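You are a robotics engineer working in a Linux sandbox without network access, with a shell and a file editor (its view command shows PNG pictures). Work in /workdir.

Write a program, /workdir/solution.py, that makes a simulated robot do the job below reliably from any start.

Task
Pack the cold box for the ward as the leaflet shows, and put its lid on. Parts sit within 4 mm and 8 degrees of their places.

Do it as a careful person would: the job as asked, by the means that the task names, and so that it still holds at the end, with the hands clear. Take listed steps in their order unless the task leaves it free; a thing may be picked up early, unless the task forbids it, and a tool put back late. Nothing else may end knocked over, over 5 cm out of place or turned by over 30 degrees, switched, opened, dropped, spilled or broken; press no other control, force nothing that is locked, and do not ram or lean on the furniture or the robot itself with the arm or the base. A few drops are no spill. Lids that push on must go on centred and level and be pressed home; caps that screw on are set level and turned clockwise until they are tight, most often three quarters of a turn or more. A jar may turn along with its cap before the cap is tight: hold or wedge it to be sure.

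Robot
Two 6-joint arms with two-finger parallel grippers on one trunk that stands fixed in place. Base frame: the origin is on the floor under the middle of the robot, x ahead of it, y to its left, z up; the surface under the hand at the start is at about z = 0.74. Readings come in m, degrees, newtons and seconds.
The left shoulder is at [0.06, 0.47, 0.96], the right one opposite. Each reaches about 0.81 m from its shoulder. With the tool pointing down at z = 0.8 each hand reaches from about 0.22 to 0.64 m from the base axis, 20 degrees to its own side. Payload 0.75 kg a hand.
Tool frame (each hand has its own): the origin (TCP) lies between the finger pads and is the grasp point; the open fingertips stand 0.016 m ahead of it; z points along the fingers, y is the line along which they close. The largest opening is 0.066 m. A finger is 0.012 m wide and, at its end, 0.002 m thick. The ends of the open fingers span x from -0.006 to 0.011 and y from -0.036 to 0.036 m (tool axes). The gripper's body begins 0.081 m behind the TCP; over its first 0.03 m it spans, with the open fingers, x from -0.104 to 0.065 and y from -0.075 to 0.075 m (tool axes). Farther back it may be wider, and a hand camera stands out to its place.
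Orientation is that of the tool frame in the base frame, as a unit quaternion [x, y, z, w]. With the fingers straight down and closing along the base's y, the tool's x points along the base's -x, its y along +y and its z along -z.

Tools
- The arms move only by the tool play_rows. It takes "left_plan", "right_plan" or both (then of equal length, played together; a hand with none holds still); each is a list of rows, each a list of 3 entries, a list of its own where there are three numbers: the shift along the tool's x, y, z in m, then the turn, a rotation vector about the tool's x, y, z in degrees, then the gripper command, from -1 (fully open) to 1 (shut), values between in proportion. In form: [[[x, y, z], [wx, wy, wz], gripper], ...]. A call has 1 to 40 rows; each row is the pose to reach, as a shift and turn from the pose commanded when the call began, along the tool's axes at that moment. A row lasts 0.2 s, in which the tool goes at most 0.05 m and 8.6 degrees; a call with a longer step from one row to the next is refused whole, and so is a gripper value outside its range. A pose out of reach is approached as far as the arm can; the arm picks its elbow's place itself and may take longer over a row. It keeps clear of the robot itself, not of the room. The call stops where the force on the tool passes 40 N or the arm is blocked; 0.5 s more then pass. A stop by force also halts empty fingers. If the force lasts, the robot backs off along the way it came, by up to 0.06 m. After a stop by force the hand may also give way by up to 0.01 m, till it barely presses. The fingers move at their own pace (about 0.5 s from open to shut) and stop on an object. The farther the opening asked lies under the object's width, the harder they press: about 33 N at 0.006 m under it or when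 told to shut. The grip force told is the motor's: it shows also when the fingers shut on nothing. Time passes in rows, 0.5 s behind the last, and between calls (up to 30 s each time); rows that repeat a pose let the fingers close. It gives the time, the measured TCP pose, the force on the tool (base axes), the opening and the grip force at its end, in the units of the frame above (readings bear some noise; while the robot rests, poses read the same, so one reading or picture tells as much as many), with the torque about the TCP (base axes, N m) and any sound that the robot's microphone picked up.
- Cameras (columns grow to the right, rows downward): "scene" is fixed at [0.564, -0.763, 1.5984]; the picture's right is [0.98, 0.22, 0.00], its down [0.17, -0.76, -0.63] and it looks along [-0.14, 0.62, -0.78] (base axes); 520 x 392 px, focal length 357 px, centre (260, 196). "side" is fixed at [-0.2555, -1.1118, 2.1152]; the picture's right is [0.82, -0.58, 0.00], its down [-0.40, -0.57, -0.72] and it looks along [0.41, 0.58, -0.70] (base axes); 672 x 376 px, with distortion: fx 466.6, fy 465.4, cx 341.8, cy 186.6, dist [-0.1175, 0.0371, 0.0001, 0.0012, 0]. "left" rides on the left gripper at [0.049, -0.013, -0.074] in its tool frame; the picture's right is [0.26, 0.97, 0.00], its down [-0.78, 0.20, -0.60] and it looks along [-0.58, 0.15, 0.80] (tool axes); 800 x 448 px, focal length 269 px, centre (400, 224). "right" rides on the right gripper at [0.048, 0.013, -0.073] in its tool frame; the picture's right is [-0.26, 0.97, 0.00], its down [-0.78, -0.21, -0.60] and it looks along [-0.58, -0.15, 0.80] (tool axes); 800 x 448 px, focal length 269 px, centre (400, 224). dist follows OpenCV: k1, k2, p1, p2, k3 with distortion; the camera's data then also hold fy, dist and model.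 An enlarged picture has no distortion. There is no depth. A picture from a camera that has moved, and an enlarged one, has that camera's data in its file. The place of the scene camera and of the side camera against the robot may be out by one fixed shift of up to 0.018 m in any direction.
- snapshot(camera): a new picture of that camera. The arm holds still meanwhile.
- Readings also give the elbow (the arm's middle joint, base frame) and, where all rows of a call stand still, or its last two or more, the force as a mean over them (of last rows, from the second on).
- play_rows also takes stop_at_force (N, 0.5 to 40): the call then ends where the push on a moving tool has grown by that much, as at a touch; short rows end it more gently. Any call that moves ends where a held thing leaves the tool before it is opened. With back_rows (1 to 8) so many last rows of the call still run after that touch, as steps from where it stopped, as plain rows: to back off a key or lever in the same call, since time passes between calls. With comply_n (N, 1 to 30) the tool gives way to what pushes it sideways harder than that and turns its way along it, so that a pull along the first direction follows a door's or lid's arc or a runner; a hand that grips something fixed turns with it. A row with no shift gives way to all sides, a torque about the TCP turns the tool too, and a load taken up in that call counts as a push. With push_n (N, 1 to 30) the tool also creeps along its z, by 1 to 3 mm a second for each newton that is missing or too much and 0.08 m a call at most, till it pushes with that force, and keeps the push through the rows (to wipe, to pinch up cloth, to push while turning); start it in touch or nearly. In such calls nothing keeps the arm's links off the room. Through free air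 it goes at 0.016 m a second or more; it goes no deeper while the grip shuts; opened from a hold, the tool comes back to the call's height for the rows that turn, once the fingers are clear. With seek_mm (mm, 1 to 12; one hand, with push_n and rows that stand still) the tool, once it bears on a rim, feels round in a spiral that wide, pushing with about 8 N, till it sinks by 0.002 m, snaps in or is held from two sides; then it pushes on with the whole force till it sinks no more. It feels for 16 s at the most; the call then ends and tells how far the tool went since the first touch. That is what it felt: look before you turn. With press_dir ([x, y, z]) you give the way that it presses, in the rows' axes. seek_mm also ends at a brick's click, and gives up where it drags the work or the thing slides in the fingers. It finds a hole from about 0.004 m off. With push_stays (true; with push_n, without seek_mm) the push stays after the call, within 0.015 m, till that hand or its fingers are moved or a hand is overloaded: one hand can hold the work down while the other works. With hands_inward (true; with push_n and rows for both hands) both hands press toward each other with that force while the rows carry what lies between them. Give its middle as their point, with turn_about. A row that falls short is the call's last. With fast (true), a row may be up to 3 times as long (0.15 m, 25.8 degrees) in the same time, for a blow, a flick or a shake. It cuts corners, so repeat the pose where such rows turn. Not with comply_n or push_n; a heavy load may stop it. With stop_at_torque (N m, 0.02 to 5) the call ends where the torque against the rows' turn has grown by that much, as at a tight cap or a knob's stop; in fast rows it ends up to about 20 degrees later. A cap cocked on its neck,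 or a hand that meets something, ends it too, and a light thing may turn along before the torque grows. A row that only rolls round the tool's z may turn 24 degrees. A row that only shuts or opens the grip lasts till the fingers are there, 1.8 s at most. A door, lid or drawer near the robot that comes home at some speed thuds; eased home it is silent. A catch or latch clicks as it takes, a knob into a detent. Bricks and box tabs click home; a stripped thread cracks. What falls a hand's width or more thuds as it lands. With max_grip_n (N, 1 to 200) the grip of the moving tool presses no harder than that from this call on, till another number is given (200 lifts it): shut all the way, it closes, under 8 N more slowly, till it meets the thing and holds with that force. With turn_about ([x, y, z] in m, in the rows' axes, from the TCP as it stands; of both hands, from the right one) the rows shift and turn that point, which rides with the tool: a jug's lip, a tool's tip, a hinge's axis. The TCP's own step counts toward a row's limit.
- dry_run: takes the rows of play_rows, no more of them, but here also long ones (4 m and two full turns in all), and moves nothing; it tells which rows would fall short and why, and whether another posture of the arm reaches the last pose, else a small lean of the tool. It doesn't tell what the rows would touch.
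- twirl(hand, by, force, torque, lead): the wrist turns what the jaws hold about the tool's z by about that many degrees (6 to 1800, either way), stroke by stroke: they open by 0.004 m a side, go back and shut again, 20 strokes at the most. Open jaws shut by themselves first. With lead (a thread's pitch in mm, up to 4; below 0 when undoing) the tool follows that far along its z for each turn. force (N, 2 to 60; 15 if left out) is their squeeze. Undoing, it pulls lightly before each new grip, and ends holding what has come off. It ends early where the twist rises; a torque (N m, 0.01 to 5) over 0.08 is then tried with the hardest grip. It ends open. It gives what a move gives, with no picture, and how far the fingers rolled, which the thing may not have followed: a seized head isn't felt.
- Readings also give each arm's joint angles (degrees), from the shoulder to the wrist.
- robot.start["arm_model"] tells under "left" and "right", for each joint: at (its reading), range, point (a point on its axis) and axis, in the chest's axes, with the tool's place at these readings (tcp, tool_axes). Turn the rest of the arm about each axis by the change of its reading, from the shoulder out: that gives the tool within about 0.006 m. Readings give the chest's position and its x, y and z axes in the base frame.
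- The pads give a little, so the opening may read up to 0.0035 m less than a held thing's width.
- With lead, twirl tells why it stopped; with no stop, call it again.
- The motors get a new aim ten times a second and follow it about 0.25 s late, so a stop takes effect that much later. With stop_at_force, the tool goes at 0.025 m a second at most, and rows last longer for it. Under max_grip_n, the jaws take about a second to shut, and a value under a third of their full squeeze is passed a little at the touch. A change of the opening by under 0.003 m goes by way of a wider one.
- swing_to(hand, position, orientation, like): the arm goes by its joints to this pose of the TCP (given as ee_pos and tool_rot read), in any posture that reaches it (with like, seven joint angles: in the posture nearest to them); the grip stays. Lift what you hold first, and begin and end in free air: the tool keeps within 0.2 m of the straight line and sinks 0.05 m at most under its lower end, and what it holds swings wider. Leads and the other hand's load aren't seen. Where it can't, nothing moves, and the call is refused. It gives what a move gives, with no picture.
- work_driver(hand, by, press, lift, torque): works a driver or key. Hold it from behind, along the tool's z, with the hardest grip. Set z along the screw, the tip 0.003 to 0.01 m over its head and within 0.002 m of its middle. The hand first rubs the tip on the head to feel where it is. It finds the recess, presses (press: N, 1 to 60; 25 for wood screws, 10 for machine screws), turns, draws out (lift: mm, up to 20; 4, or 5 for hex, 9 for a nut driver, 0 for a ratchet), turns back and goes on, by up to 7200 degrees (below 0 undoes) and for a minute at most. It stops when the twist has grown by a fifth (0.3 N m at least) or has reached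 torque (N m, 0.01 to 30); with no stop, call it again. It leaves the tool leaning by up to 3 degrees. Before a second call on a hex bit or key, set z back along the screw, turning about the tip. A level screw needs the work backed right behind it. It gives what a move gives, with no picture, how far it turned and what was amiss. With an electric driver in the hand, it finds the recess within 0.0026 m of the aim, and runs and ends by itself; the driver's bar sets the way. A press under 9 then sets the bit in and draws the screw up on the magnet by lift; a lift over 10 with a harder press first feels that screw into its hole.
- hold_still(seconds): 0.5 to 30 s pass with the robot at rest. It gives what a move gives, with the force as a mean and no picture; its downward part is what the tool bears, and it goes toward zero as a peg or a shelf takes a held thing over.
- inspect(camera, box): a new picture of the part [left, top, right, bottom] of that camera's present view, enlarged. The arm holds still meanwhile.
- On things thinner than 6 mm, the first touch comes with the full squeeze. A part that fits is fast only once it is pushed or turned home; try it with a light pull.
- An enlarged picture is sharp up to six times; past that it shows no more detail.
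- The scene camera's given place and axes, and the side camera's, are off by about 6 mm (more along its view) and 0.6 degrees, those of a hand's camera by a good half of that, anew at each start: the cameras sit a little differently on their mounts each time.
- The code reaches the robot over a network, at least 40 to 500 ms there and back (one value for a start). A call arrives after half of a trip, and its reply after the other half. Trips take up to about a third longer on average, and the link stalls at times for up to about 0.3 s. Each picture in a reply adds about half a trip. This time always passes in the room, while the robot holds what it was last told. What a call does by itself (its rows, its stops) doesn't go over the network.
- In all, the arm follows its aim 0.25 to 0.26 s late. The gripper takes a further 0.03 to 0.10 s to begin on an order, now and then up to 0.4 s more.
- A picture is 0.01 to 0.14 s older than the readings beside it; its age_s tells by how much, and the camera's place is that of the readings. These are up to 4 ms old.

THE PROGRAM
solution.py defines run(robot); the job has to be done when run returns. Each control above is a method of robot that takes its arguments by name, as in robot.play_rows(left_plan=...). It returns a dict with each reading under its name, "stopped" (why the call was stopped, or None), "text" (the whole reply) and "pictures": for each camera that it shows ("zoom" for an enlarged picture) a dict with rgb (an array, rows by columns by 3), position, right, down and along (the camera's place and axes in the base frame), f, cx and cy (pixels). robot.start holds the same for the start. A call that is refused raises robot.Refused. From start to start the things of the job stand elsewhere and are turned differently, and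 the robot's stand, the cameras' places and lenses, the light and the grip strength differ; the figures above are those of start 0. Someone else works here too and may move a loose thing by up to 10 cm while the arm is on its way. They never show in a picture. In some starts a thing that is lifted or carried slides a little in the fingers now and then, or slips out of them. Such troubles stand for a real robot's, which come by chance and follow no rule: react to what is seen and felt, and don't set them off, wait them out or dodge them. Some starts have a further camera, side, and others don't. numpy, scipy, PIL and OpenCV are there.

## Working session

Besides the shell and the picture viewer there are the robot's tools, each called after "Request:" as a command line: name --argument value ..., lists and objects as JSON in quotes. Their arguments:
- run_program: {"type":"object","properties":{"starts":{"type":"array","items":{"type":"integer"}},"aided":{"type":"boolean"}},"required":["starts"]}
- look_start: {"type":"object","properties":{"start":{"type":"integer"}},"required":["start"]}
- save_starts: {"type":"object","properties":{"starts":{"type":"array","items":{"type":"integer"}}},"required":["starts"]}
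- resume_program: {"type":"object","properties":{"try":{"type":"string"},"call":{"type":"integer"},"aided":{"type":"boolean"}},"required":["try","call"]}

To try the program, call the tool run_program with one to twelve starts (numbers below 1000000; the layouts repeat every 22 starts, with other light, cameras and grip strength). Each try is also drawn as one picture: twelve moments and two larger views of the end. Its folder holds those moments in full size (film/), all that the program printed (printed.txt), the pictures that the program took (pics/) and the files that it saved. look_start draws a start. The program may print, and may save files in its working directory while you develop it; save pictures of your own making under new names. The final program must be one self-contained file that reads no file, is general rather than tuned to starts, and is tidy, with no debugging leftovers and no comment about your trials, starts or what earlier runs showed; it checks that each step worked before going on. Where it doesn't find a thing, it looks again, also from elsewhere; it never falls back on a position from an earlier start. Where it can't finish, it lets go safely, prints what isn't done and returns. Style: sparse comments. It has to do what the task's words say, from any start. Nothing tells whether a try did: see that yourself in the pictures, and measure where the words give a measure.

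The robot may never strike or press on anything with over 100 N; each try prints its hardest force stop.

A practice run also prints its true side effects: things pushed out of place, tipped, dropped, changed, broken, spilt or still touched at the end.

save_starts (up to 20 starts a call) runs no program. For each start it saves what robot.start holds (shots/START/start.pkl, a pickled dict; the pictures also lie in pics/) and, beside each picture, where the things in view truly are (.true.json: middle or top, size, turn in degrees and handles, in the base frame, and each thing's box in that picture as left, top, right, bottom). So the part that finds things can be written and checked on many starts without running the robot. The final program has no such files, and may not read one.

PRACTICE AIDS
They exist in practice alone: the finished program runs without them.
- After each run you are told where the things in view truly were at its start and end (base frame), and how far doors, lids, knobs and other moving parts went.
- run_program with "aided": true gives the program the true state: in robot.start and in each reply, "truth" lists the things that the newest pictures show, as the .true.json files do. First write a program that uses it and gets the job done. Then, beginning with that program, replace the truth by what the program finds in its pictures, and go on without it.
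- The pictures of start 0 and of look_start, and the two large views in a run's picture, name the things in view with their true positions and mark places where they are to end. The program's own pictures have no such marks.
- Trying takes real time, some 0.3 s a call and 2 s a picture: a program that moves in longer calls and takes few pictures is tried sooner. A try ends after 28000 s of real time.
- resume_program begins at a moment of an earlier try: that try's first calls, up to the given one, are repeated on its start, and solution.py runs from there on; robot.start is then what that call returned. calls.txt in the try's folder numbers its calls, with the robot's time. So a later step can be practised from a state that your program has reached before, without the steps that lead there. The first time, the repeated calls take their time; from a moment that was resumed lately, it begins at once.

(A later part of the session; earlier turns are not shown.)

```bash
cd /workdir && cat src/f_plan.py
```

```text
# ---------------------------------------------------------------- planning

APPROACH, HOVER, CARRY = 0.06, RIM + 0.025, 0.04
SLACK, TIGHT, RELEASE = 0.024, 0.011, 0.009
REGRASP = 3.0
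RIM_POINTS = lattice(corners((-0.1, -0.07, 0), (0.1, 0.07, RIM + 0.003)), (11, 8, 2))[1::2]
RIM_POINTS = RIM_POINTS[(np.abs(RIM_POINTS[:, :2]) > (0.099, 0.069)).any(1)]


def clearance(P, parts):
    """Least distance from each set of points to the parts, up to 0.04 m."""
    flat = P.reshape(-1, 3)
    d = np.full(len(flat), 0.04)
    for part in parts:
        near = np.flatnonzero(((flat - part.centre) ** 2).sum(1) < (np.hypot(part.kind.radius, part.kind.height / 2) + 0.04) ** 2)
        d[near] = np.minimum(d[near], distance(xf(inv(part.T), flat[near]), part.kind.slabs))
    return d.reshape(P.shape[:-1]).min(-1)


def crowding(paths, openings, parts, margin, ground=TABLE, least=0.0015):
    """Cost of the nearness of the hand to the parts and the table, for arrays of poses that it passes."""
    c = np.zeros(openings.shape)
    for opening in np.unique(openings):
        some, P = openings == opening, hand_points(opening)
        W = [xf(G[some], P) for G in paths]
        c[some] = np.min([clearance(w, parts) for w in W] + [W[0][:, P[:, 2] < -0.02, 2].min(1) - ground - 0.004], 0)
    return np.where(c < least, np.inf, (2 * np.maximum(1 - c / margin, 0)) ** 2)


def posture(arm, G, rise):
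    """Cost of holding something at these tool poses and above them."""
    return arm.strain(G) + 0.5 * arm.strain(raised(G, rise)) + ((180 - tilt_of(G)) / 35) ** 2


def grasp_poses(kind, T):
    """Tool poses for a part, lifted where the fingertips would meet the ground, and what that costs."""
    G = T @ kind.grasps
    tips = xf(G, TIPS)[..., 2].min(-1) - np.abs(G[..., 2, 1]) * (kind.widths[:, None] + SLACK) / 2
    lift = np.maximum(xf(T, kind.points)[:, 2].min() + 0.002 - tips, 0)
    return raised(G, lift), np.where(np.abs(G[..., 2, 1]) < 0.35, kind.effort + (lift / 0.005) ** 2, np.inf)


def nearing(G, widths, parts):
    """Cost of bringing the hand to these grasps, opened wide and opened only a little."""
    paths = [backed(G, d) for d in (0, 0.02, 0.04, APPROACH)] + [raised(G, CARRY)]
    wide = crowding(paths, widths + SLACK, parts, 0.012)
    narrow, some = np.full(len(G), np.inf), wide > 4
    narrow[some] = 4 + crowding([P[some] for P in paths], widths[some] + TIGHT, parts, 0.012, least=0.0)
    return np.array([wide, narrow])


def table_costs(arm, kind, T, parts=None, only=True):
    """Cost of each grasp for taking a part from this pose or leaving it there; without parts, a quick guess."""
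    G, cost = grasp_poses(kind, T)
    ok = np.isfinite(cost) & only & (tilt_of(G) > 120)
    cost = np.where(ok, cost, np.inf)
    cost[ok] += posture(arm, G[ok], CARRY) + 0.3 * arm.strain(backed(G[ok], APPROACH))
    if parts is not None:
        ok = np.isfinite(cost)
        cost[ok] += nearing(G[ok], (kind.widths[:, None] + 0 * ok)[ok], parts).min(0)
    return cost


def folded(kind, cost):
    """Costs of grasps with the part turned the best of its equal ways."""
    return np.min([np.roll(cost, k * len(cost) // kind.turns, 0) for k in range(kind.turns)], 0)


class Seat:
    """A part's place in the box's frame. Each gate is a narrow entry on the way down to it:
    its height over the place, the sideways offset at which it is passed, and the error allowed there."""

    def __init__(self, kind, place, gates, neighbours, base=None):
        self.kind, self.place, self.gates, self.base, self.part = kind, place, gates, base, None
        self.rise = HOVER - place[2, 3]
        self.ease = np.where(np.abs(kind.pitches) < 46, kind.effort + (np.minimum(kind.pitches, 0) / 20) ** 2, np.inf)
        ok = np.isfinite(self.ease)
        parts = [Part(BOX, np.eye(4))] + [Part(s.kind, s.place) for s in neighbours]
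        self.ease[ok] += leaving(place @ kind.grasps[ok], (kind.widths[:, None] + 0 * ok)[ok] + RELEASE, parts)

    @property
    def T(self):
        """The place; one in the insert follows that most of the way, so that it is nudged to the middle."""
        if self.base is None or self.base.part is None:
            return self.place
        insert = self.base.part.in_box
        return at(*0.7 * xf(insert, (0, 0, FOAM))[:2], 0, 0.7 * yaw_of(insert)) @ self.place

    def costs(self, arm, box):
        cost, ok = self.ease.copy(), np.isfinite(self.ease)
        cost[ok] += posture(arm, box @ self.T @ self.kind.grasps[ok], self.rise)
        return folded(self.kind, cost)

    def error(self, T):
        """How far a pose in the box's frame is from the place, in m and degrees."""
        D, half = min(inv(self.T) @ T, inv(self.place) @ T, key=lambda D: norm(D[:2, 3])), 180 / self.kind.turns
        yaw = 0 if self.kind.turns > 2 else abs((yaw_of(D) + half) % (2 * half) - half)
        return norm((xf(D, self.kind.centre) - self.kind.centre) * [1, 1, 0.6]), max(tilt_of(D), yaw)


def leaving(G, openings, parts, ground=0.0, least=0.0015):
    """Cost of opening the hand this wide at these poses and lifting it."""
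    return crowding([raised(G, dz) for dz in (0, 0.01, 0.025)], openings, parts, 0.007, ground, least)


def seats_of_box():
    rim, ribs, level = RIM - FLOOR, RIBS - FLOOR, FLOOR + FOAM - SOCKET
    seats = [Seat(PACK, at(side * 0.078, 0, FLOOR), [(rim, -side * 0.004, 0.003), (ribs, 0, 0.002)], []) for side in (-1, 1)]
    insert = Seat(INSERT, at(0, 0, FLOOR), [(rim, 0, 0.0025), (ribs, 0, 0.0022)], seats)
    seats.append(insert)
    vials = [Seat(VIAL, at(*xy, level), [], []) for xy in HOLES]
    seats += [Seat(VIAL, v.place, [(SOCKET, 0, 0.0015)], seats + [u for u in vials if u is not v], insert) for v in vials]
    seats.append(Seat(LOGGER, at(*SLOT, level), [(SOCKET, 0, 0.0015)], seats, insert))
    return seats + [Seat(LID, at(0, 0, RIM - PLUG), [(PLUG, 0, 0.0028)], [])]


class Move:
    """Taking a part with one grasp and leaving it at a pose on the table, or with none, in its seat."""

    def __init__(self, arm, part, costs, target=None):
        self.arm, self.part, self.target, self.cost = arm, part, target, costs.min()
        self.index = np.unravel_index(costs.argmin(), costs.shape)
        self.width = part.kind.widths[self.index[0]]


def drag_path(A, B, n=10):
    """Poses of the box on its way: first towards the robot, then sideways and round."""
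    turn, way = wrap(yaw_of(B) - yaw_of(A)), (B - A)[:3, 3]
    return np.array([shifted(A @ rot("z", turn * t ** 3), way * [t * (2 - t), t ** 3, 0]) for t in np.linspace(0, 1, n)])


class Planner:
    def __init__(self, scene):
        self.scene, self.arms, self.seats = scene, scene.arms, seats_of_box()
        self.box_goal, self.reserved, self.barred = None, [], []

    def free(self, kind):
        return [s for s in self.seats if s.kind is kind and s.part is None]

    def seat_costs(self, arm, kind):
        box = self.scene.box.T if self.box_goal is None else self.box_goal
        return np.min([s.costs(arm, box) for s in self.free(kind)], 0)

    def choose(self, kind):
        """The best next move that brings a part of this kind to its seat, or nearer to it."""
        parts = [p for p in self.scene.of(kind) if p.seat is None]
        picks = [(a, p, table_costs(a, kind, p.T, self.scene.standing([p])) + p.misses) for p in parts for a in self.arms]
        moves = [Move(a, p, c + self.seat_costs(a, kind)) for a, p, c in picks]
        if min(m.cost for m in moves) > REGRASP + 2:
            moves += self.stagings(*min(picks, key=lambda x: x[2].min()))
        return min(moves, key=lambda m: m.cost)

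    def best_seat(self, arm):
        """The free seat that suits a held part as it sits in the hand, and the part's turn in it."""
        kind, best = arm.held.kind, (np.inf, None, None)
        turns = np.linspace(0, 360, 72 if kind.turns > 2 else kind.turns, endpoint=False)
        for seat in self.free(kind):
            G = self.scene.box.T @ seat.T @ rot("z", turns) @ inv(arm.hold)
            cost = leaving(G, np.full(len(G), arm.opening + 0.003 + RELEASE), self.scene.standing(), TABLE, -0.002) + posture(arm, G, seat.rise)
            best = min(best, (cost.min(), seat, rot("z", turns[cost.argmin()])), key=lambda x: x[0])
        return best[1:]

    def widest(self, arm):
        """How far the hand may open where it is."""
        openings = np.minimum(arm.opening + 0.003 + RELEASE + np.array([0.021, 0.012, 0.005, 0]), 0.066)
        return openings[leaving(np.array([arm.tool] * 4), openings, self.scene.standing(), TABLE - 0.01, -1).argmin()]

    def aside(self, part):
        picks = [(a, part, table_costs(a, part.kind, part.T, self.scene.standing([part])) + part.misses) for a in self.arms]
        return min((m for pick in picks for m in self.stagings(*pick)), key=lambda m: m.cost, default=None)

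    def free_spots(self, part, rest):
        """Some points on the bare table, each with the yaws at which a part has room there."""
        room, others = self.scene.room(0), self.scene.standing([part]) + self.reserved + self.barred
        P, yaws = CELLS[10:42:3, 26:115:4].reshape(-1, 3), np.arange(0, 360, 30)
        for p in P[np.argsort(np.sin(np.arange(len(P)) * 12.9))]:
            W = xf(pose(p) @ rot("z", yaws) @ rest, part.kind.skin)
            ok = (room(W).min(1) > 0.022) & (np.abs(W[..., 1]).max(1) < 0.5)
            if ok.any() and (clearance(W[ok], others) > 0.035).any():
                yield p, yaws[ok][clearance(W[ok], others) > 0.035]

    def resting_place(self, arm):
        """A free place on the table for the held part, as it sits in the hand."""
        part, best = arm.held, (np.inf, None)
        for extra, rest in enumerate(part.kind.rests):
            for p, yaws in itertools.islice(self.free_spots(part, rest), 60):
                T = pose(p) @ rot("z", yaws) @ rest
                G = T @ inv(arm.hold)
                cost = posture(arm, G, CARRY) + leaving(G, np.full(len(G), arm.opening + SLACK), self.scene.standing(), TABLE) + 6 * extra
                best = min(best, (cost.min(), T[cost.argmin()]), key=lambda x: x[0])
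        return best[1]

    def stagings(self, arm, part, pick):
        """Moves that leave a part on the table, where it is easier to take it on to its seat."""
        kind, others = part.kind, self.scene.standing([part]) + self.reserved
        if not np.isfinite(pick.min()):
            return []
        stand = np.where(np.abs(kind.pitches) < 53, 2 * REGRASP + (kind.pitches / 35) ** 2, np.inf)
        onward = {a: np.minimum(self.seat_costs(a, kind), stand) for a in self.arms}

        def move(T, parts, after):
            cost = pick + table_costs(arm, kind, T, parts, pick < pick.min() + 6)
            rest = after(T, parts) if np.isfinite(cost.min()) else 0
            return Move(arm, part, cost + rest + REGRASP + 2 * norm(T[:3, 3] - part.T[:3, 3]), T)

        def after(T, parts):
            return min((table_costs(a, kind, T, parts, c < np.inf) + c).min() for a, c in onward.items())

        for rest in kind.rests:
            moves, period = [], 360 // (kind.turns if rest is kind.rests[0] else 1)
            for p, yaws in itertools.islice(self.free_spots(part, rest), 45):
                known = functools.cache(lambda yaw: after(at(*p, yaw) @ rest, None))
                moves += [move(at(*p, yaw) @ rest, None, lambda *_: known(yaw % period)) for yaw in yaws]
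            moves = [move(m.target, others, after) for m in sorted(moves, key=lambda m: m.cost)[:12]]
            if any(np.isfinite(m.cost) for m in moves):
                return moves
        return []

    def box_plan(self, fixed=()):
        """Where to drag the box so that both hands work well in it: (move, parts in the way), or None to leave it."""
        scene, box = self.scene, self.scene.box
        loose = [p for p in scene.standing([box]) if p.seat is None]
        picks = {(a, p): table_costs(a, p.kind, p.T) for a in self.arms for p in loose}
        holds = {a: table_costs(a, BOX, box.T, scene.standing([box])) + box.misses for a in self.arms}
        rough = scene.room(-1e-9)
        outline = lattice(corners((-0.102, -0.072, 0.012), (0.102, 0.072, 0.012)), (15, 11, 1))[:165]

        def work(T):
            total = 0.0
            for seat in (s for s in self.seats if s.part is None):
                costs = {a: seat.costs(a, T) for a in self.arms}
                direct = [(picks[a, p] + costs[a]).min() - min(picks[b, p].min() for b in self.arms)
                          for a in self.arms for p in loose if p.kind is seat.kind and np.isfinite(picks[a, p].min())]
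                total += min(direct + [REGRASP + c.min() for c in costs.values()] + [50])
            return total

        best, least = None, work(box.T) - 1.5
        for x, y, turn in itertools.product(np.arange(0.3, 0.43, 0.03), np.arange(-0.16, 0.17, 0.04), range(-60, 61, 15)):
            path = drag_path(box.T, at(x, y, TABLE, yaw_of(box.T) + turn))
            swept = xf(path, outline)
            room = rough(swept).min(1)
            if room[-1] < 0.025 or room.min() < min(0.015, room[0]):
                continue
            gaps = [(p, clearance(swept, [p])) for p in loose]
            in_way = [p for p, c in gaps if c[1:].min() < min(0.018, c[0] - 0.002) or c[-1] < 0.025]
            cost = (turn / 45) ** 2 + sum(1.5 + 25 * p.kind.radius + 100 * (p in fixed) for p in in_way)
            moves = [Move(a, box, c + 0.5 * table_costs(a, BOX, path[-1], only=np.isfinite(c)), path[-1]) for a, c in holds.items()]
            move = min(moves, key=lambda m: m.cost)
            cost += 0.3 * move.cost
            if cost < least and cost + work(path[-1]) < least:
                best, least = (move, in_way), cost + work(path[-1])
        return best

    def margins(self, arm, Q):
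        """How far the hand and its load keep from everything at these postures."""
        P = hand_points(max(arm.opening, arm.aperture))
        if arm.held is not None:
            P = np.vstack([P, xf(arm.hold, arm.held.kind.skin)])
        W = xf(arm.true(Q), P)
        other = next(a for a in self.arms if a is not arm)
        parts = self.scene.standing() + ([] if other.held is None else [Part(other.held.kind, other.tool @ other.hold)])
        apart = norm(arm.body(Q)[:, :, None] - other.body(), axis=-1).min((1, 2)) - 0.075
        far_side = (0.72 + 0.5 * (W[..., 2] - TABLE) - W[..., 0]).min(1)
        return np.min([clearance(W, parts), W[..., 2].min(1) - TABLE - 0.01, apart, far_side,
                       off_plate(arm.true(Q)) - 0.01], 0)

    def route(self, arm, goal):
        """Postures by which the arm gets to a goal posture clear of everything."""
        def above(q):
            Q = arm.solve(raised(np.array([arm.true(q)] * 3), np.array([0.04, 0.09, 0.15])))[0]
            return [[]] + [[x] for x in Q[np.isfinite(strain(Q, 0))]]

        best, most = None, -np.inf
        options = sorted(itertools.product(enumerate(above(arm.q)), enumerate(above(goal))), key=lambda x: x[0][0] + x[1][0])
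        for stations in [a + b + [goal] for (_, a), (_, b) in options] + [above(arm.q)[-1] + [arm.home] + above(goal)[-1] + [goal]]:
            Q = np.array([arm.q] + stations)
            Q = np.vstack([np.linspace(a, b, 3 + int(np.abs(b - a) @ [0.6, 0.6, 0.5, 0.2, 0.25, 0.1])) for a, b in zip(Q, Q[1:])])
            c, p = self.margins(arm, Q), arm.true(Q)[:, :3, 3]
            need = np.min([0.03 + 0 * c] + [c[k] - 0.003 + 0.15 * norm(p - p[k], axis=1) for k in (0, -1)], 0)
            if (c - need).min() >= 0:
                return stations
            if (c - need).min() > most:
                best, most = stations, (c - need).min()
        return best

    def vantage(self, arm, T):
        """A posture at or near a tool pose from which the camera sees the box's rim past the held part."""
        steps = np.vstack([(0, 0, 0)] + [ring(r, z, 12) for r in (0.05, 0.1, 0.15) for z in (0.01, 0.06)])
        poses = np.array([shifted(T @ rot("y", tilt), d) for tilt in (0, -12, 12) for d in steps])
        cost = 0.3 * arm.strain(poses) + [np.divide(gap(T, U), (0.1, 20)).sum() for U in poses]
        Q, rim, best = arm.solve(poses)[0], xf(self.scene.box.T, RIM_POINTS), (np.inf, None)
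        for k in np.argsort(cost):
            if cost[k] < best[0] and (k == 0 or self.margins(arm, Q[k:k + 1])[0] > 0.018):
                blind = max(1 - arm.would_see(Q[k], rim, []).mean() / 0.45, 0)
                best = min(best, (cost[k] + 5 * blind, Q[k]), key=lambda x: x[0])
        return best[1]

    def viewpoint(self, arms, points, span, shun=(), without=(), slant=0, keen=1):
        """An arm and a posture from which its camera sees the points well, from about this far."""
        target, solids, best = points.mean(0), self.scene.solids(without, -0.002), (np.inf, None, None)
        turns = (rot("z", np.arange(0.0, 360, 15))[:, None] @ DOWN @ rot("y", -np.arange(-25.0, 51, 15))).reshape(-1, 4, 4)
        for arm in arms:
            solids_now = solids + next(a for a in self.arms if a is not arm).solids()
            aims = xf(arm.mount, span * unit(np.array([(u, -0.3, 1.0) for u in (-0.4, 0.0, 0.4)])))
            T = np.vstack([shifted(turns, target - turns[:, :3, :3] @ aim) for aim in aims])
            Q, short = arm.solve(T)
            cost = strain(Q, np.maximum(short - 0.06, 0)) + 20 * short + np.abs(Q - arm.q).max(1) / 150
            sight = unit((T @ arm.mount)[:, :3, 3] - target)
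            cost += ((np.degrees(np.arccos(sight[:, 2])) - slant) / 30) ** 2 + sum(3 * (sight @ s > 0.9) for s in shun)
            order = [k for k in np.argsort(cost)[:60] if np.isfinite(cost[k])]
            for k, margin in zip(order, self.margins(arm, Q[order]) if order else []):
                if margin > 0.03 and cost[k] < best[0]:
                    total = cost[k] + 8 * keen * (1 - arm.would_see(Q[k], points, solids_now).mean())
                    best = min(best, (total, arm, Q[k]), key=lambda x: x[0])
        return best[1:]
```

```bash
cd /workdir && cat src/g_job.py; cat dev/rec.py; cat mk.sh
```

```text
# ---------------------------------------------------------------- the job

SURVEY = [(0.46, 0.2, 1.02, -150, -10), (0.46, 0.2, 1.02, -90, -10), (0.3, 0.22, 1.02, -30, 0), (0.52, 0.3, 1.02, 30, 5)]
ORDER = [PACK, INSERT, VIAL, LOGGER, LID]


class Lowering:
    """Guides a held part down into a seat; sight measures part and box anew and tells whether it could."""

    def __init__(self, scene, arm, seat, turn):
        self.scene, self.arm, self.seat, self.turn = scene, arm, seat, turn

    def place(self, height, aside=0.0):
        return self.scene.box.T @ pose((aside, 0, height)) @ self.seat.T @ self.turn

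    def goal(self, height, aside=0.0):
        return self.place(height, aside) @ inv(self.arm.hold)

    def miss(self, aside=0.0):
        """Sideways error of the part's foot, and its height over the seat."""
        foot = self.seat.kind.foot
        off = xf(inv(self.place(0, aside)) @ self.arm.tool @ self.arm.hold, foot) - foot
        return norm(off[:, :2], axis=1).max(), off[:, 2].mean()

    def align(self, sight, height, aside, allowed):
        for _ in range(4):
            self.arm.line(self.goal(height + 0.008, aside), 0.008, lead=0.5)
            seen = sight()
            if DEBUG: DEBUG("miss", self, aside, "align")
            if not seen or self.miss(aside)[0] > 0.014:
                return False
            if self.miss(aside)[0] < allowed:
                return True
        return self.miss(aside)[0] < 2 * allowed

    def enter(self, sight, height, aside, allowed):
        for _ in range(3):
            if not self.align(sight, height, aside, allowed):
                return False
            self.arm.line(self.goal(height - 0.012, aside), 0.004, touching=True, lead=0.3)
            seen = sight()
            if DEBUG: DEBUG("miss", self, aside, "enter")
            if seen and self.miss()[1] < height - 0.0045:
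                return True
            self.arm.relax()
            self.arm.line(raised(self.arm.tool, 0.006))
        return False

    def elbow_room(self, goal):
        """A sideways step that takes the fingers away from what is close to them at this pose."""
        steps = np.vstack([(0, 0, 0), ring(0.001, 0, 12)])
        room = clearance(xf(shifted(np.array([goal] * len(steps)), steps), hand_points(self.arm.opening)), self.scene.standing())
        return steps[room.argmax()] * (room[0] < 0.0035)

    def sink(self):
        """Goes on down in short steps, and eases off sideways where the part or a finger binds."""
        arm, ease, binds = self.arm, np.zeros(3), 0
        while binds < 4:
            height = self.miss()[1] - 0.014 if self.miss()[1] > 0.019 else 0.003 if self.miss()[1] > 0.009 else -0.002
            away = self.elbow_room(self.goal(height)) * min(binds + (self.seat.kind is PACK), 3)
            goal = shifted(self.goal(height), ease + away)
            arm.line(goal, 0.005, touching=True, lead=0.5)
            if DEBUG: DEBUG("miss", self, 0, "home")
            if self.miss()[1] < 0.004 and height < 0:
                return
            if self.miss()[1] > height + 0.006:
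                binds, ease = binds + 1, ease + 0.001 * unit((goal - arm.tool)[:3, 3] * [1, 1, 0]) * (not away.any())
                arm.relax()
                if self.miss()[1] > 0.009:
                    arm.line(raised(arm.tool, 0.004))

    def lower(self, sight):
        """True with the part down in its seat, or so deep in its guide that it slides home; False with it back above the box."""
        if all(self.enter(sight, *gate) for gate in self.seat.gates):
            self.sink()
            if self.miss()[1] < max(0.007, min(self.seat.gates[-1][0] - 0.008, 0.02)):
                return True
        self.arm.line(raised(self.arm.tool, self.seat.rise - self.miss()[1]), 0.008)
        return False


class Job:
    def __init__(self, robot):
        self.arms = [Arm(robot, side) for side in ("left", "right")]
        self.scene = Scene(self.arms)
        self.plan = Planner(self.scene)

    def other(self, arm):
        return self.arms[arm is self.arms[0]]

    def go(self, arm, q, alone=True):
        if alone:
            self.park(self.other(arm))
        for _ in range(3):
            if arm.swing(self.plan.route(arm, q)):
                return
            arm.line(raised(arm.tool, 0.03))
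        raise Stuck("the %s arm is blocked" % arm.side)

    def park(self, arm):
        if np.abs(arm.q - arm.home).max() > 5:
            self.go(arm, arm.home, alone=False)

    def look(self, arm, doubt=0.012):
        view = arm.picture()
        view.load_seen = arm.held is not None and arm.see_load(view, self.scene.solids())
        self.scene.update(view, doubt)
        return view

    def look_at(self, points, span, shun=(), doubt=0.012, **options):
        arm, q = self.plan.viewpoint([a for a in self.arms if a.held is None], points, span, shun, **options)
        if arm is not None:
            arm.aperture = 0.066
            self.go(arm, q)
            return self.look(arm, doubt)

    # ---- finding things

    def tour(self):
        views = []
        for arm in sorted(self.arms, key=lambda a: -np.abs(a.q - a.home).max()):
            arm.aperture = 0.066
            for q in [arm.solve(arm.station(*s))[0] for s in SURVEY] + [arm.home]:
                self.go(arm, q)
                views.append(arm.picture())
        return views

    def survey(self):
        scene, views = self.scene, self.tour()
        for arm in self.arms:
            arm.find_fingers([v for v in views if v.arm is arm])
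        for view in views:
            view.arm.place(view)
        scene.find_box(views)
        if scene.box is None:
            raise Stuck("the cold box was not found")
        for kind in KINDS[1:]:
            scene.search(kind, views)
        for view in views:
            scene.map_ground(view)
        if scene.label_side(views) < 0:
            scene.put_box(scene.box.T @ rot("z", 180))
        for kind in KINDS[1:]:
            self.find(kind)

    def find(self, kind, near=None, views=()):
        """Looks for missing parts of a kind: in pictures at hand, round a point, then all over the table."""
        scene, views = self.scene, list(views)

        def missing():
            if len(scene.of(kind)) < kind.count and views:
                scene.search(kind, views, levels=scene.levels())
            return len(scene.of(kind)) < kind.count

        points = [] if near is None else [near[:2]] * 3
        points += [(x, y) for y in (0.15, -0.15, 0.45, -0.45) for x in (0.35, 0.62)]
        shun = []
        for x, y in points:
            if not missing():
                return
            area = ring(0.09, TABLE + 0.03, 12, x, y)
            view = self.look_at(area, 0.32, shun if near is not None and len(shun) < 3 else ())
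            if view is not None:
                views.append(view)
                shun.append(unit(view.eye - area.mean(0)))
        if missing():
            raise Stuck("a %s was not found" % kind.name)

    def lose(self, part, views=()):
        self.scene.parts.remove(part)
        self.find(part.kind, part.centre, views)
        found = self.scene.parts[-1]
        if norm(found.centre - part.centre) < 0.01:
            found.misses = part.misses + 0.3

    def find_box_again(self, doubt):
        box, shun = self.scene.box, []
        for span in (0.3, 0.36, 0.42):
            view = self.look_at(xf(box.T, RIM_POINTS), span, shun, doubt=doubt, slant=20)
            if view is not None and box.seen is view:
                return
            shun += [] if view is None else [unit(view.eye - box.centre)]
        raise Stuck("the cold box is no longer to be seen")

    # ---- taking and leaving

    def take(self, move):
        """Grips a part; False if it is not where it was, or the grip fails."""
        arm, part, kind, scene = move.arm, move.part, move.part.kind, self.scene
        planned, G = part.T, grasp_poses(kind, part.T)[0][move.index]
        gape = move.width + (SLACK, TIGHT)[nearing(G[None], np.array([move.width]), scene.standing([part])).argmin()]
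        arm.aperture = min(gape, 0.066)
        self.go(arm, arm.solve(backed(G, APPROACH))[0])
        view = self.look(arm)
        if part not in scene.parts:
            return False
        if part.seen is not view:
            part.misses[move.index] += 1
            self.find_box_again(0.03) if kind is BOX else self.lose(part, [view])
            return False
        if max(np.divide(gap(planned, part.T), (0.015, 12))) > 1:
            return False
        G = grasp_poses(kind, part.T)[0][move.index]
        arrived = arm.line(backed(G, 0.035)) and arm.reach(G, 0.0015, 0.008, 2)
        if DEBUG: DEBUG("grasp", arm, G, part)
        if arrived and gap(arm.tool, G)[0] < 0.007:
            before = arm.tool
            arm.grip(0)
            if -0.006 < arm.opening - move.width < 0.003:
                arm.held, arm.pinch, arm.hold_seen = part, xf(kind.grasps[move.index], (PAD_X, 0, 0.005)), False
                arm.hold = kind.squared(inv(before) @ part.T, arm.pinch)
                return True
            arm.grip(gape)
        part.misses[move.index] += 2
        arm.line(backed(arm.tool, APPROACH))
        return False

    def let_go(self, arm, lift):
        arm.relax()
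        opening = self.plan.widest(arm)
        part, arm.held = arm.held, None
        part.T = arm.tool @ arm.hold
        arm.grip(opening)
        arm.line(raised(arm.tool, lift), 0.008)

    def set_down(self, arm, target=None):
        """Leaves the held part on the table."""
        part = arm.held
        for _ in range(4):
            if target is None or not np.isfinite(posture(arm, target @ inv(arm.hold), CARRY)):
                target = self.plan.resting_place(arm)
            if target is None:
                target = part.T
            self.go(arm, arm.solve(raised(target, CARRY) @ inv(arm.hold))[0])
            self.look(arm)
            if clearance(xf(target, part.kind.skin), self.scene.standing()) > 0.01:
                arm.line(raised(target, 0.008) @ inv(arm.hold), lead=0.7)
                arm.line(raised(target, -0.01) @ inv(arm.hold), 0.004, touching=True)
                if DEBUG: DEBUG("down", arm, target)
                if xf(arm.tool @ arm.hold, part.kind.points)[:, 2].min() < TABLE + 0.01:
                    self.let_go(arm, CARRY + 0.02)
                    part.T, part.misses = part.kind.levelled(part.T), 0 * part.misses
                    return
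                arm.relax()
                arm.line(raised(arm.tool, CARRY))
            self.plan.barred.append(Part(part.kind, target))
            target = None
        raise Stuck("there is no room to put the %s down" % part.kind.name)

    def carry_out(self, move):
        arm, part, box = move.arm, move.part, self.scene.box
        if DEBUG: DEBUG("move", move)
        if not np.isfinite(move.cost):
            raise Stuck("the %s cannot be reached" % part.kind.name)
        if not self.take(move):
            return
        in_box = (np.abs(xf(inv(box.T), part.centre)[:2]) < (0.1, 0.07)).all()
        try:
            arm.line(raised(arm.tool, max(TABLE + HOVER - xf(part.T, part.kind.points)[:, 2].min(), CARRY) if in_box else CARRY), 0.008)
            self.look(arm)
            if move.target is not None:
                self.set_down(arm, move.target)
            elif not self.seat(arm):
                self.set_down(arm)
        except Slipped:
            if DEBUG: DEBUG("SLIPPED")
            part.T, arm.held = arm.tool @ arm.hold, None
            self.lose(part)

    # ---- the box

    def drag(self, move):
        arm, scene = move.arm, self.scene
        if DEBUG: DEBUG("move", move)
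        if not self.take(move):
            return False
        start = scene.box.T
        path = drag_path(start, move.target, 200)[np.rint(199 * ease(int(gap(start, move.target)[0] / 0.01) + 8)).astype(int)]
        try:
            arm.trace(raised(path @ inv(start) @ arm.tool, 0.002), touching=True)
            self.let_go(arm, 0.06)
        except Slipped:
            arm.held = None
            arm.line(raised(arm.tool, 0.06))
        scene.put_box(scene.box.T)
        scene.calibration.box_moved()
        self.find_box_again(0.03)
        return True

    def bring_box(self):
        """Draws the box to where both hands reach into it, after clearing its way."""
        plan, fixed = self.plan, []
        for _ in range(12):
            found = plan.box_plan(fixed)
            if found is None:
                break
            move, in_way = found
            if in_way:
                plan.box_goal, plan.reserved = move.target, [Part(BOX, T) for T in drag_path(self.scene.box.T, move.target)]
                aside = plan.aside(in_way[0])
                plan.box_goal, plan.reserved = None, []
                if aside is None or not np.isfinite(aside.cost):
                    fixed.append(in_way[0])
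                else:
                    self.carry_out(aside)
            else:
                self.drag(move)

    # ---- packing

    def seat(self, arm):
        """Lowers the held part into its seat and leaves it there; False if it is still in the hand."""
        scene, part = self.scene, arm.held
        for _ in range(4):
            seat, turn = self.plan.best_seat(arm)
            if seat is None:
                return False
            way = Lowering(scene, arm, seat, turn)
            sight = self.hover(way)
            if sight is not None and way.lower(sight):
                break
        else:
            return False
        if part.kind is LID:
            arm.press(18, 2)
        self.let_go(arm, max(seat.rise - 0.035, 0.05))
        seat.part, part.seat, part.in_box = part, seat, seat.T @ turn
        scene.put_box(scene.box.T)
        scene.calibration.box_moved()
        self.check(part, [self.look(self.other(arm) if part.kind is LID else arm)])
        return True

    def hover(self, way):
        """Brings the part over its seat; gives the function that measures both, or None if the box is not where it was."""
        arm, scene, over = way.arm, self.scene, way.goal(way.seat.rise)
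        kind, watcher = arm.held.kind, functools.cache(lambda: self.watcher(arm))

        def sight():
            if kind is LID:
                lies = watcher()()
                if lies is not None:
                    arm.hold = inv(arm.tool) @ scene.box.T @ lies
                return lies is not None
            view = self.look(arm)
            foot = (arm.tool @ arm.hold)[:3, 3]
            if kind in (PACK, INSERT) and foot[2] > TABLE + RIM - 0.018 and scene.blur(foot) > 0.0014:
                lies = watcher()()
                if lies is not None:
                    scene.put_box(arm.tool @ arm.hold @ inv(lies))
                    scene.box.seen = view
            return view.load_seen

        self.go(arm, arm.solve(over)[0] if kind is LID else self.plan.vantage(arm, over))
        if not (sight() if kind is LID else self.look(arm) is scene.box.seen):
            self.find_box_again(0.03)
        elif max(np.divide(gap(over, way.goal(way.seat.rise)), (0.02, 10))) < 1:
            if way.miss()[0] > 0.02:
                self.go(arm, arm.solve(way.goal(way.seat.rise))[0])
            return sight

    def watcher(self, arm):
        """Brings the other hand's camera to the box; gives a function that measures the held part's pose in the box's frame."""
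        scene, helper, kind = self.scene, self.other(arm), arm.held.kind
        walls = xf(scene.box.T, np.vstack([rounded(0.109, 0.079, 0.014, z, n=2) for z in (0.0, RIM)]))
        load = xf(arm.tool @ arm.hold, kind.skin[::len(kind.skin) // 24])
        _, q = self.plan.viewpoint([helper], np.vstack([walls, load]), 0.31, slant=45, keen=2)
        helper.aperture = 0.066
        self.go(helper, helper.home if q is None else q, alone=False)
        doubts = spread(0.008, 0.008, 1.5, 2) if kind is LID else spread(0.005, 0.001, 0.3, 0.4)
        box = None

        def watch():
            nonlocal box
            view = helper.picture()
            view.blockers += arm.solids(0.012)
            lies, start = inv(scene.box.T) @ arm.tool @ arm.hold, scene.box.T if box is None else box
            cover = moved(start @ lies, kind.solids, 0.008 if box is None else 0.004)
            F = None if box is None else fit([view], BOX, box, spread(0.0007, 0.0003, 0.1, 0.3), cover, 0.004)
            if F is None or F.share < 0.65 and F.total > 20:
                F = fit([view], BOX, start, spread(0.008, 0.005, 1.2, 2), cover, 0.012)
                if not (F.good(0.6, 50) or F.good(0.85, 30)):
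                    return None
            box = F.T
            G = max((fit([view], kind, box @ lies, doubts, moved(box, BOX.solids), d) for d in (0.005, 0.012)), key=lambda G: G.merit)
            if DEBUG: DEBUG("watch", view, G, F, arm)
            return inv(box) @ G.T if G.good(0.6, 35) else None
        return watch

    def check(self, part, views):
        """Makes sure that a packed part sits right, from further sides if need be; if not, it counts as loose again."""
        scene, seat, shun = self.scene, part.seat, []
        top = xf(part.T, part.kind.points[part.kind.points[:, 2] > 0.45 * part.kind.height])
        part.seen = None
        for k in range(3):
            view = views[-1] if k == 0 else self.look_at(top, 0.2 + part.kind.radius, shun, without=[part], slant=45 * (part.kind is LID))
            if view is None:
                continue
            views.append(view)
            shun.append(unit(view.eye - top.mean(0)))
            seen = scene.see_packed(part, view, scene.loads(view))
            if DEBUG: DEBUG("seated", part, view)
            if max(np.divide(seat.error(part.in_box), (0.0048, 7))) < 1 and (seen or scene.shows_top(part, view)):
                return
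        seat.part = part.seat = None
        part.misses = 0 * part.misses
        if part.seen is None:
            self.lose(part, [v for v in views[-1:] if v])

    def review(self):
        """Looks over all that is in the box."""
        view = self.look_at(xf(self.scene.box.T, rounded(0.08, 0.04, 0.01, 0.075, n=2)), 0.24)
        views = [view]
        for part in [p for p in self.scene.parts if p.seat is not None and p.kind is not INSERT]:
            self.check(part, views)

    def next_kind(self):
        return next((kind for kind in ORDER if self.plan.free(kind)), None)

    def pack(self):
        reviewed, stand = False, None
        for _ in range(45):
            kind = self.next_kind()
            if kind is None:
                return
            if stand is None or max(np.divide(gap(stand, self.scene.box.T), (0.03, 15))) > 1:
                self.bring_box()
                stand = self.scene.box.T
            if kind is LID and not reviewed:
                self.review()
                reviewed = self.next_kind() is LID
            else:
                self.carry_out(self.plan.choose(kind))
        if self.next_kind() is not None:
            raise Stuck("the %s would not go into its place" % self.next_kind().name)

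    def withdraw(self):
        for arm in self.arms:
            with contextlib.suppress(Stuck, Slipped):
                if arm.held is not None:
                    self.set_down(arm)
            with contextlib.suppress(Stuck, Slipped):
                self.park(arm)


def run(robot):
    job = Job(robot)
    try:
        job.survey()
        job.pack()
        print("The cold box is packed and closed.")
    except (Stuck, robot.Refused) as why:
        print("Stopped: %s. Not in place: %s." % (why, ", ".join(s.kind.name for s in job.plan.seats if s.part is None)))
    job.withdraw()


import pickle, time, traceback
LOG, NOTES, REC, LIMIT = [], [], [], 520
NAMES={'cold box':BOX,'cool pack':PACK,'insulin vial':VIAL,'temperature logger':LOGGER,'vial insert':INSERT,'cold box lid':LID}
OUT=open('debug.txt','w')
def say(*a):
    print('%3d'%REC[0].n,*a,file=OUT,flush=True)
def six(D):
    return '[%s mm %s deg]'%(' '.join('%.1f'%x for x in D[:3,3]*1e3),' '.join('%.1f'%x for x in np.degrees(logm(D[:3,:3]))))
def truth_rel(kind,near):
    """true foot of the part nearest to a point, in the box frame"""
    tr=getattr(REC[0],'truth_',None) or []
    b=[t for t in tr if t['name']=='cold box']; c=[t for t in tr if NAMES.get(t['name']) is kind]
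    if not b or not c: return ''
    t=min(c,key=lambda t:norm(np.subtract(t['centre'],near))); B=at(*b[0]['centre'][:2],TABLE,b[0]['yaw'])
    return 'TRUE centre in box %s yaw %d tilt %d'%((xf(inv(B),t['centre'])*1e3).round(0),wrap(t['yaw']-b[0]['yaw']),t['tilt'])
def DEBUG(what,*a):
    job=REC[1] if len(REC)>1 else None
    if what in('load','box','part'):
        arm,view,F=a[:3]; kind=arm.held.kind if what=='load' else BOX if what=='box' else a[3].kind
        NOTES.append(dict(n=REC[0].n,what=what,kind=kind.name,T=F.T,cam=view.T,count=F.count,share=F.share,opening=view.opening,tool=arm.true(view.q)))
        if what=='load': say('   load',F.count,'%.2f'%F.share,six(inv(arm.hold)@inv(arm.true(view.q))@F.T),'open %.1f'%(view.opening*1e3))
        elif what=='box':
            if F.count: say('   box',F.count,'%.2f'%F.share,six(inv(job.scene.box.T)@F.T))
        elif F.count and norm(a[3].centre-view.eye)<.2: say('   part',kind.name,F.count,'%.2f'%F.share,six(inv(a[3].T)@F.T))
    elif what=='watch':
        view,lid,box,arm=a
        for k,F in((arm.held.kind,lid),(BOX,box)): NOTES.append(dict(n=REC[0].n,what=what,kind=k.name,T=F.T,cam=view.T,count=F.count,share=F.share,opening=view.opening,tool=view.arm.true(view.q)))
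        say('   watch',lid.count,'%.2f'%lid.share,box.count,'%.2f'%box.share,six(inv(box.T)@lid.T),'corr',((inv(box.T)@lid.T-inv(job.scene.box.T)@arm.tool@arm.hold)[:3,3]*1e3).round(1))
    elif what=='move':
        m=a[0];k=m.part.kind
        say('MOVE',k.name,m.arm.side,'at',m.part.centre.round(3),'a%d p%d c%.1f'%(m.index[0],k.pitches[m.index[1]],m.cost),'' if m.target is None else '> %s tilt %d yaw %d'%(m.target[:2,3].round(2),tilt_of(m.target),yaw_of(m.target)),'t=%.0f'%REC[0].t)
    elif what=='grasp': say('  grasp err',six(inv(a[1])@a[0].tool))
    elif what=='down': say('  down',six(inv(a[1])@a[0].tool@a[0].hold))
    elif what=='miss':
        way,aside,why=a; arm=way.arm; B=inv(job.scene.box.T); goal=B@way.place(0,aside); T=B@arm.tool@arm.hold; D=T@inv(goal); D[:3,3]=T[:3,3]-goal[:3,3]
        say('  ',why,six(D),'%.1f'%(way.miss(aside)[0]*1e3),truth_rel(arm.held.kind,xf(arm.tool@arm.hold,(0,0,arm.held.kind.height/2))) if LOG[-1]['call']=='snapshot' else '')
    elif what=='seated':
        p,view=a; T=p.in_box; e=p.seat.error(T)
        say(' SEATED',p.kind.name,p.seen is view,(xf(T,(0,0,p.kind.height/2))*1e3).round(1),'err %.1f mm %.1f deg'%(e[0]*1e3,e[1]),truth_rel(p.kind,p.centre))
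    else: say(what,*a)


class Recorder:
    def __init__(self, robot):
        self.robot, self.start, self.Refused, self.n = robot, robot.start, robot.Refused, 0
        REC.append(self)
        self.keep("start", {}, robot.start)

    def keep(self, name, args, r):
        d = {k: v for k, v in r.items() if k not in ("pictures",)}
        d["pictures"] = {c: {k: v for k, v in p.items() if k != "rgb"} for c, p in r.get("pictures", {}).items()}
        LOG.append(dict(call=name, n=self.n, args=args, reply=d, wall=time.time()))
        if "t" in r: self.t = r["t"]
        if r.get("truth"): self.truth_ = r["truth"]
        if r.get("stopped"): say("   STOPPED", r["stopped"])
        for l in r.get('text','').split('\n'):
            if any(w in l for w in('sound','heard','click','thud','seek','push')): say('   TEXT',l[:200])

    def __getattr__(self, name):
        f = getattr(self.robot, name)

        def call(**args):
            if self.n > LIMIT: raise RuntimeError('call budget')
            r = f(**args)
            self.n += 1
            self.keep(name, args, r)
            return r
        return call


real_run, real_init = run, Job.__init__
def init(self, robot):
    real_init(self, robot); REC.append(self)
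Job.__init__ = init


def run(robot):
    np.set_printoptions(precision=4, suppress=True, linewidth=170)
    try:
        real_run(Recorder(robot))
    except Exception:
        print(traceback.format_exc()); say(traceback.format_exc())
    finally:
        print('calls',REC[0].n,'t %.0f'%REC[0].t,'cpu %.0f'%time.process_time())
        pickle.dump(LOG, open("log.pkl", "wb")); pickle.dump(NOTES, open("notes.pkl", "wb"))
#!/bin/sh
cd /workdir && cat src/*.py dev/rec.py > solution.py && python3 -c "import solution"
```

```bash
cd /workdir && ls runs/017_start11/pics | wc -l; ls runs/017_start11/pics; ls runs/017_start11; python3 -c "
import cv2,numpy as np,glob
fs=sorted(glob.glob('runs/017_start11/pics/*.png'))[-5:]
ims=[cv2.imread(f) for f in fs]
for f,i in zip(fs,ims): print(f,i.shape)
ims=[cv2.resize(i,(800,int(i.shape[0]*800/i.shape[1]))) for i in ims]
h=max(i.shape[0] for i in ims)
ims=[np.vstack([i,np.zeros((h-i.shape[0],800,3),np.uint8)]) for i in ims]
cv2.imwrite('view/a.png',np.vstack([np.hstack([ims[0],ims[1]]),np.hstack([ims[2],ims[4]])]))
"
```

```text
10
224_right.json
224_right.png
225_scene.json
225_scene.png
226_zoom.json
226_zoom.png
227_side.json
227_side.png
228_zoom.json
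228_zoom.png
calls.txt
film
film.png
pics
printed.txt
solution.py
runs/017_start11/pics/224_right.png (448, 800, 3)
runs/017_start11/pics/225_scene.png (392, 520, 3)
runs/017_start11/pics/226_zoom.png (392, 520, 3)
runs/017_start11/pics/227_side.png (376, 672, 3)
runs/017_start11/pics/228_zoom.png (378, 672, 3)
```

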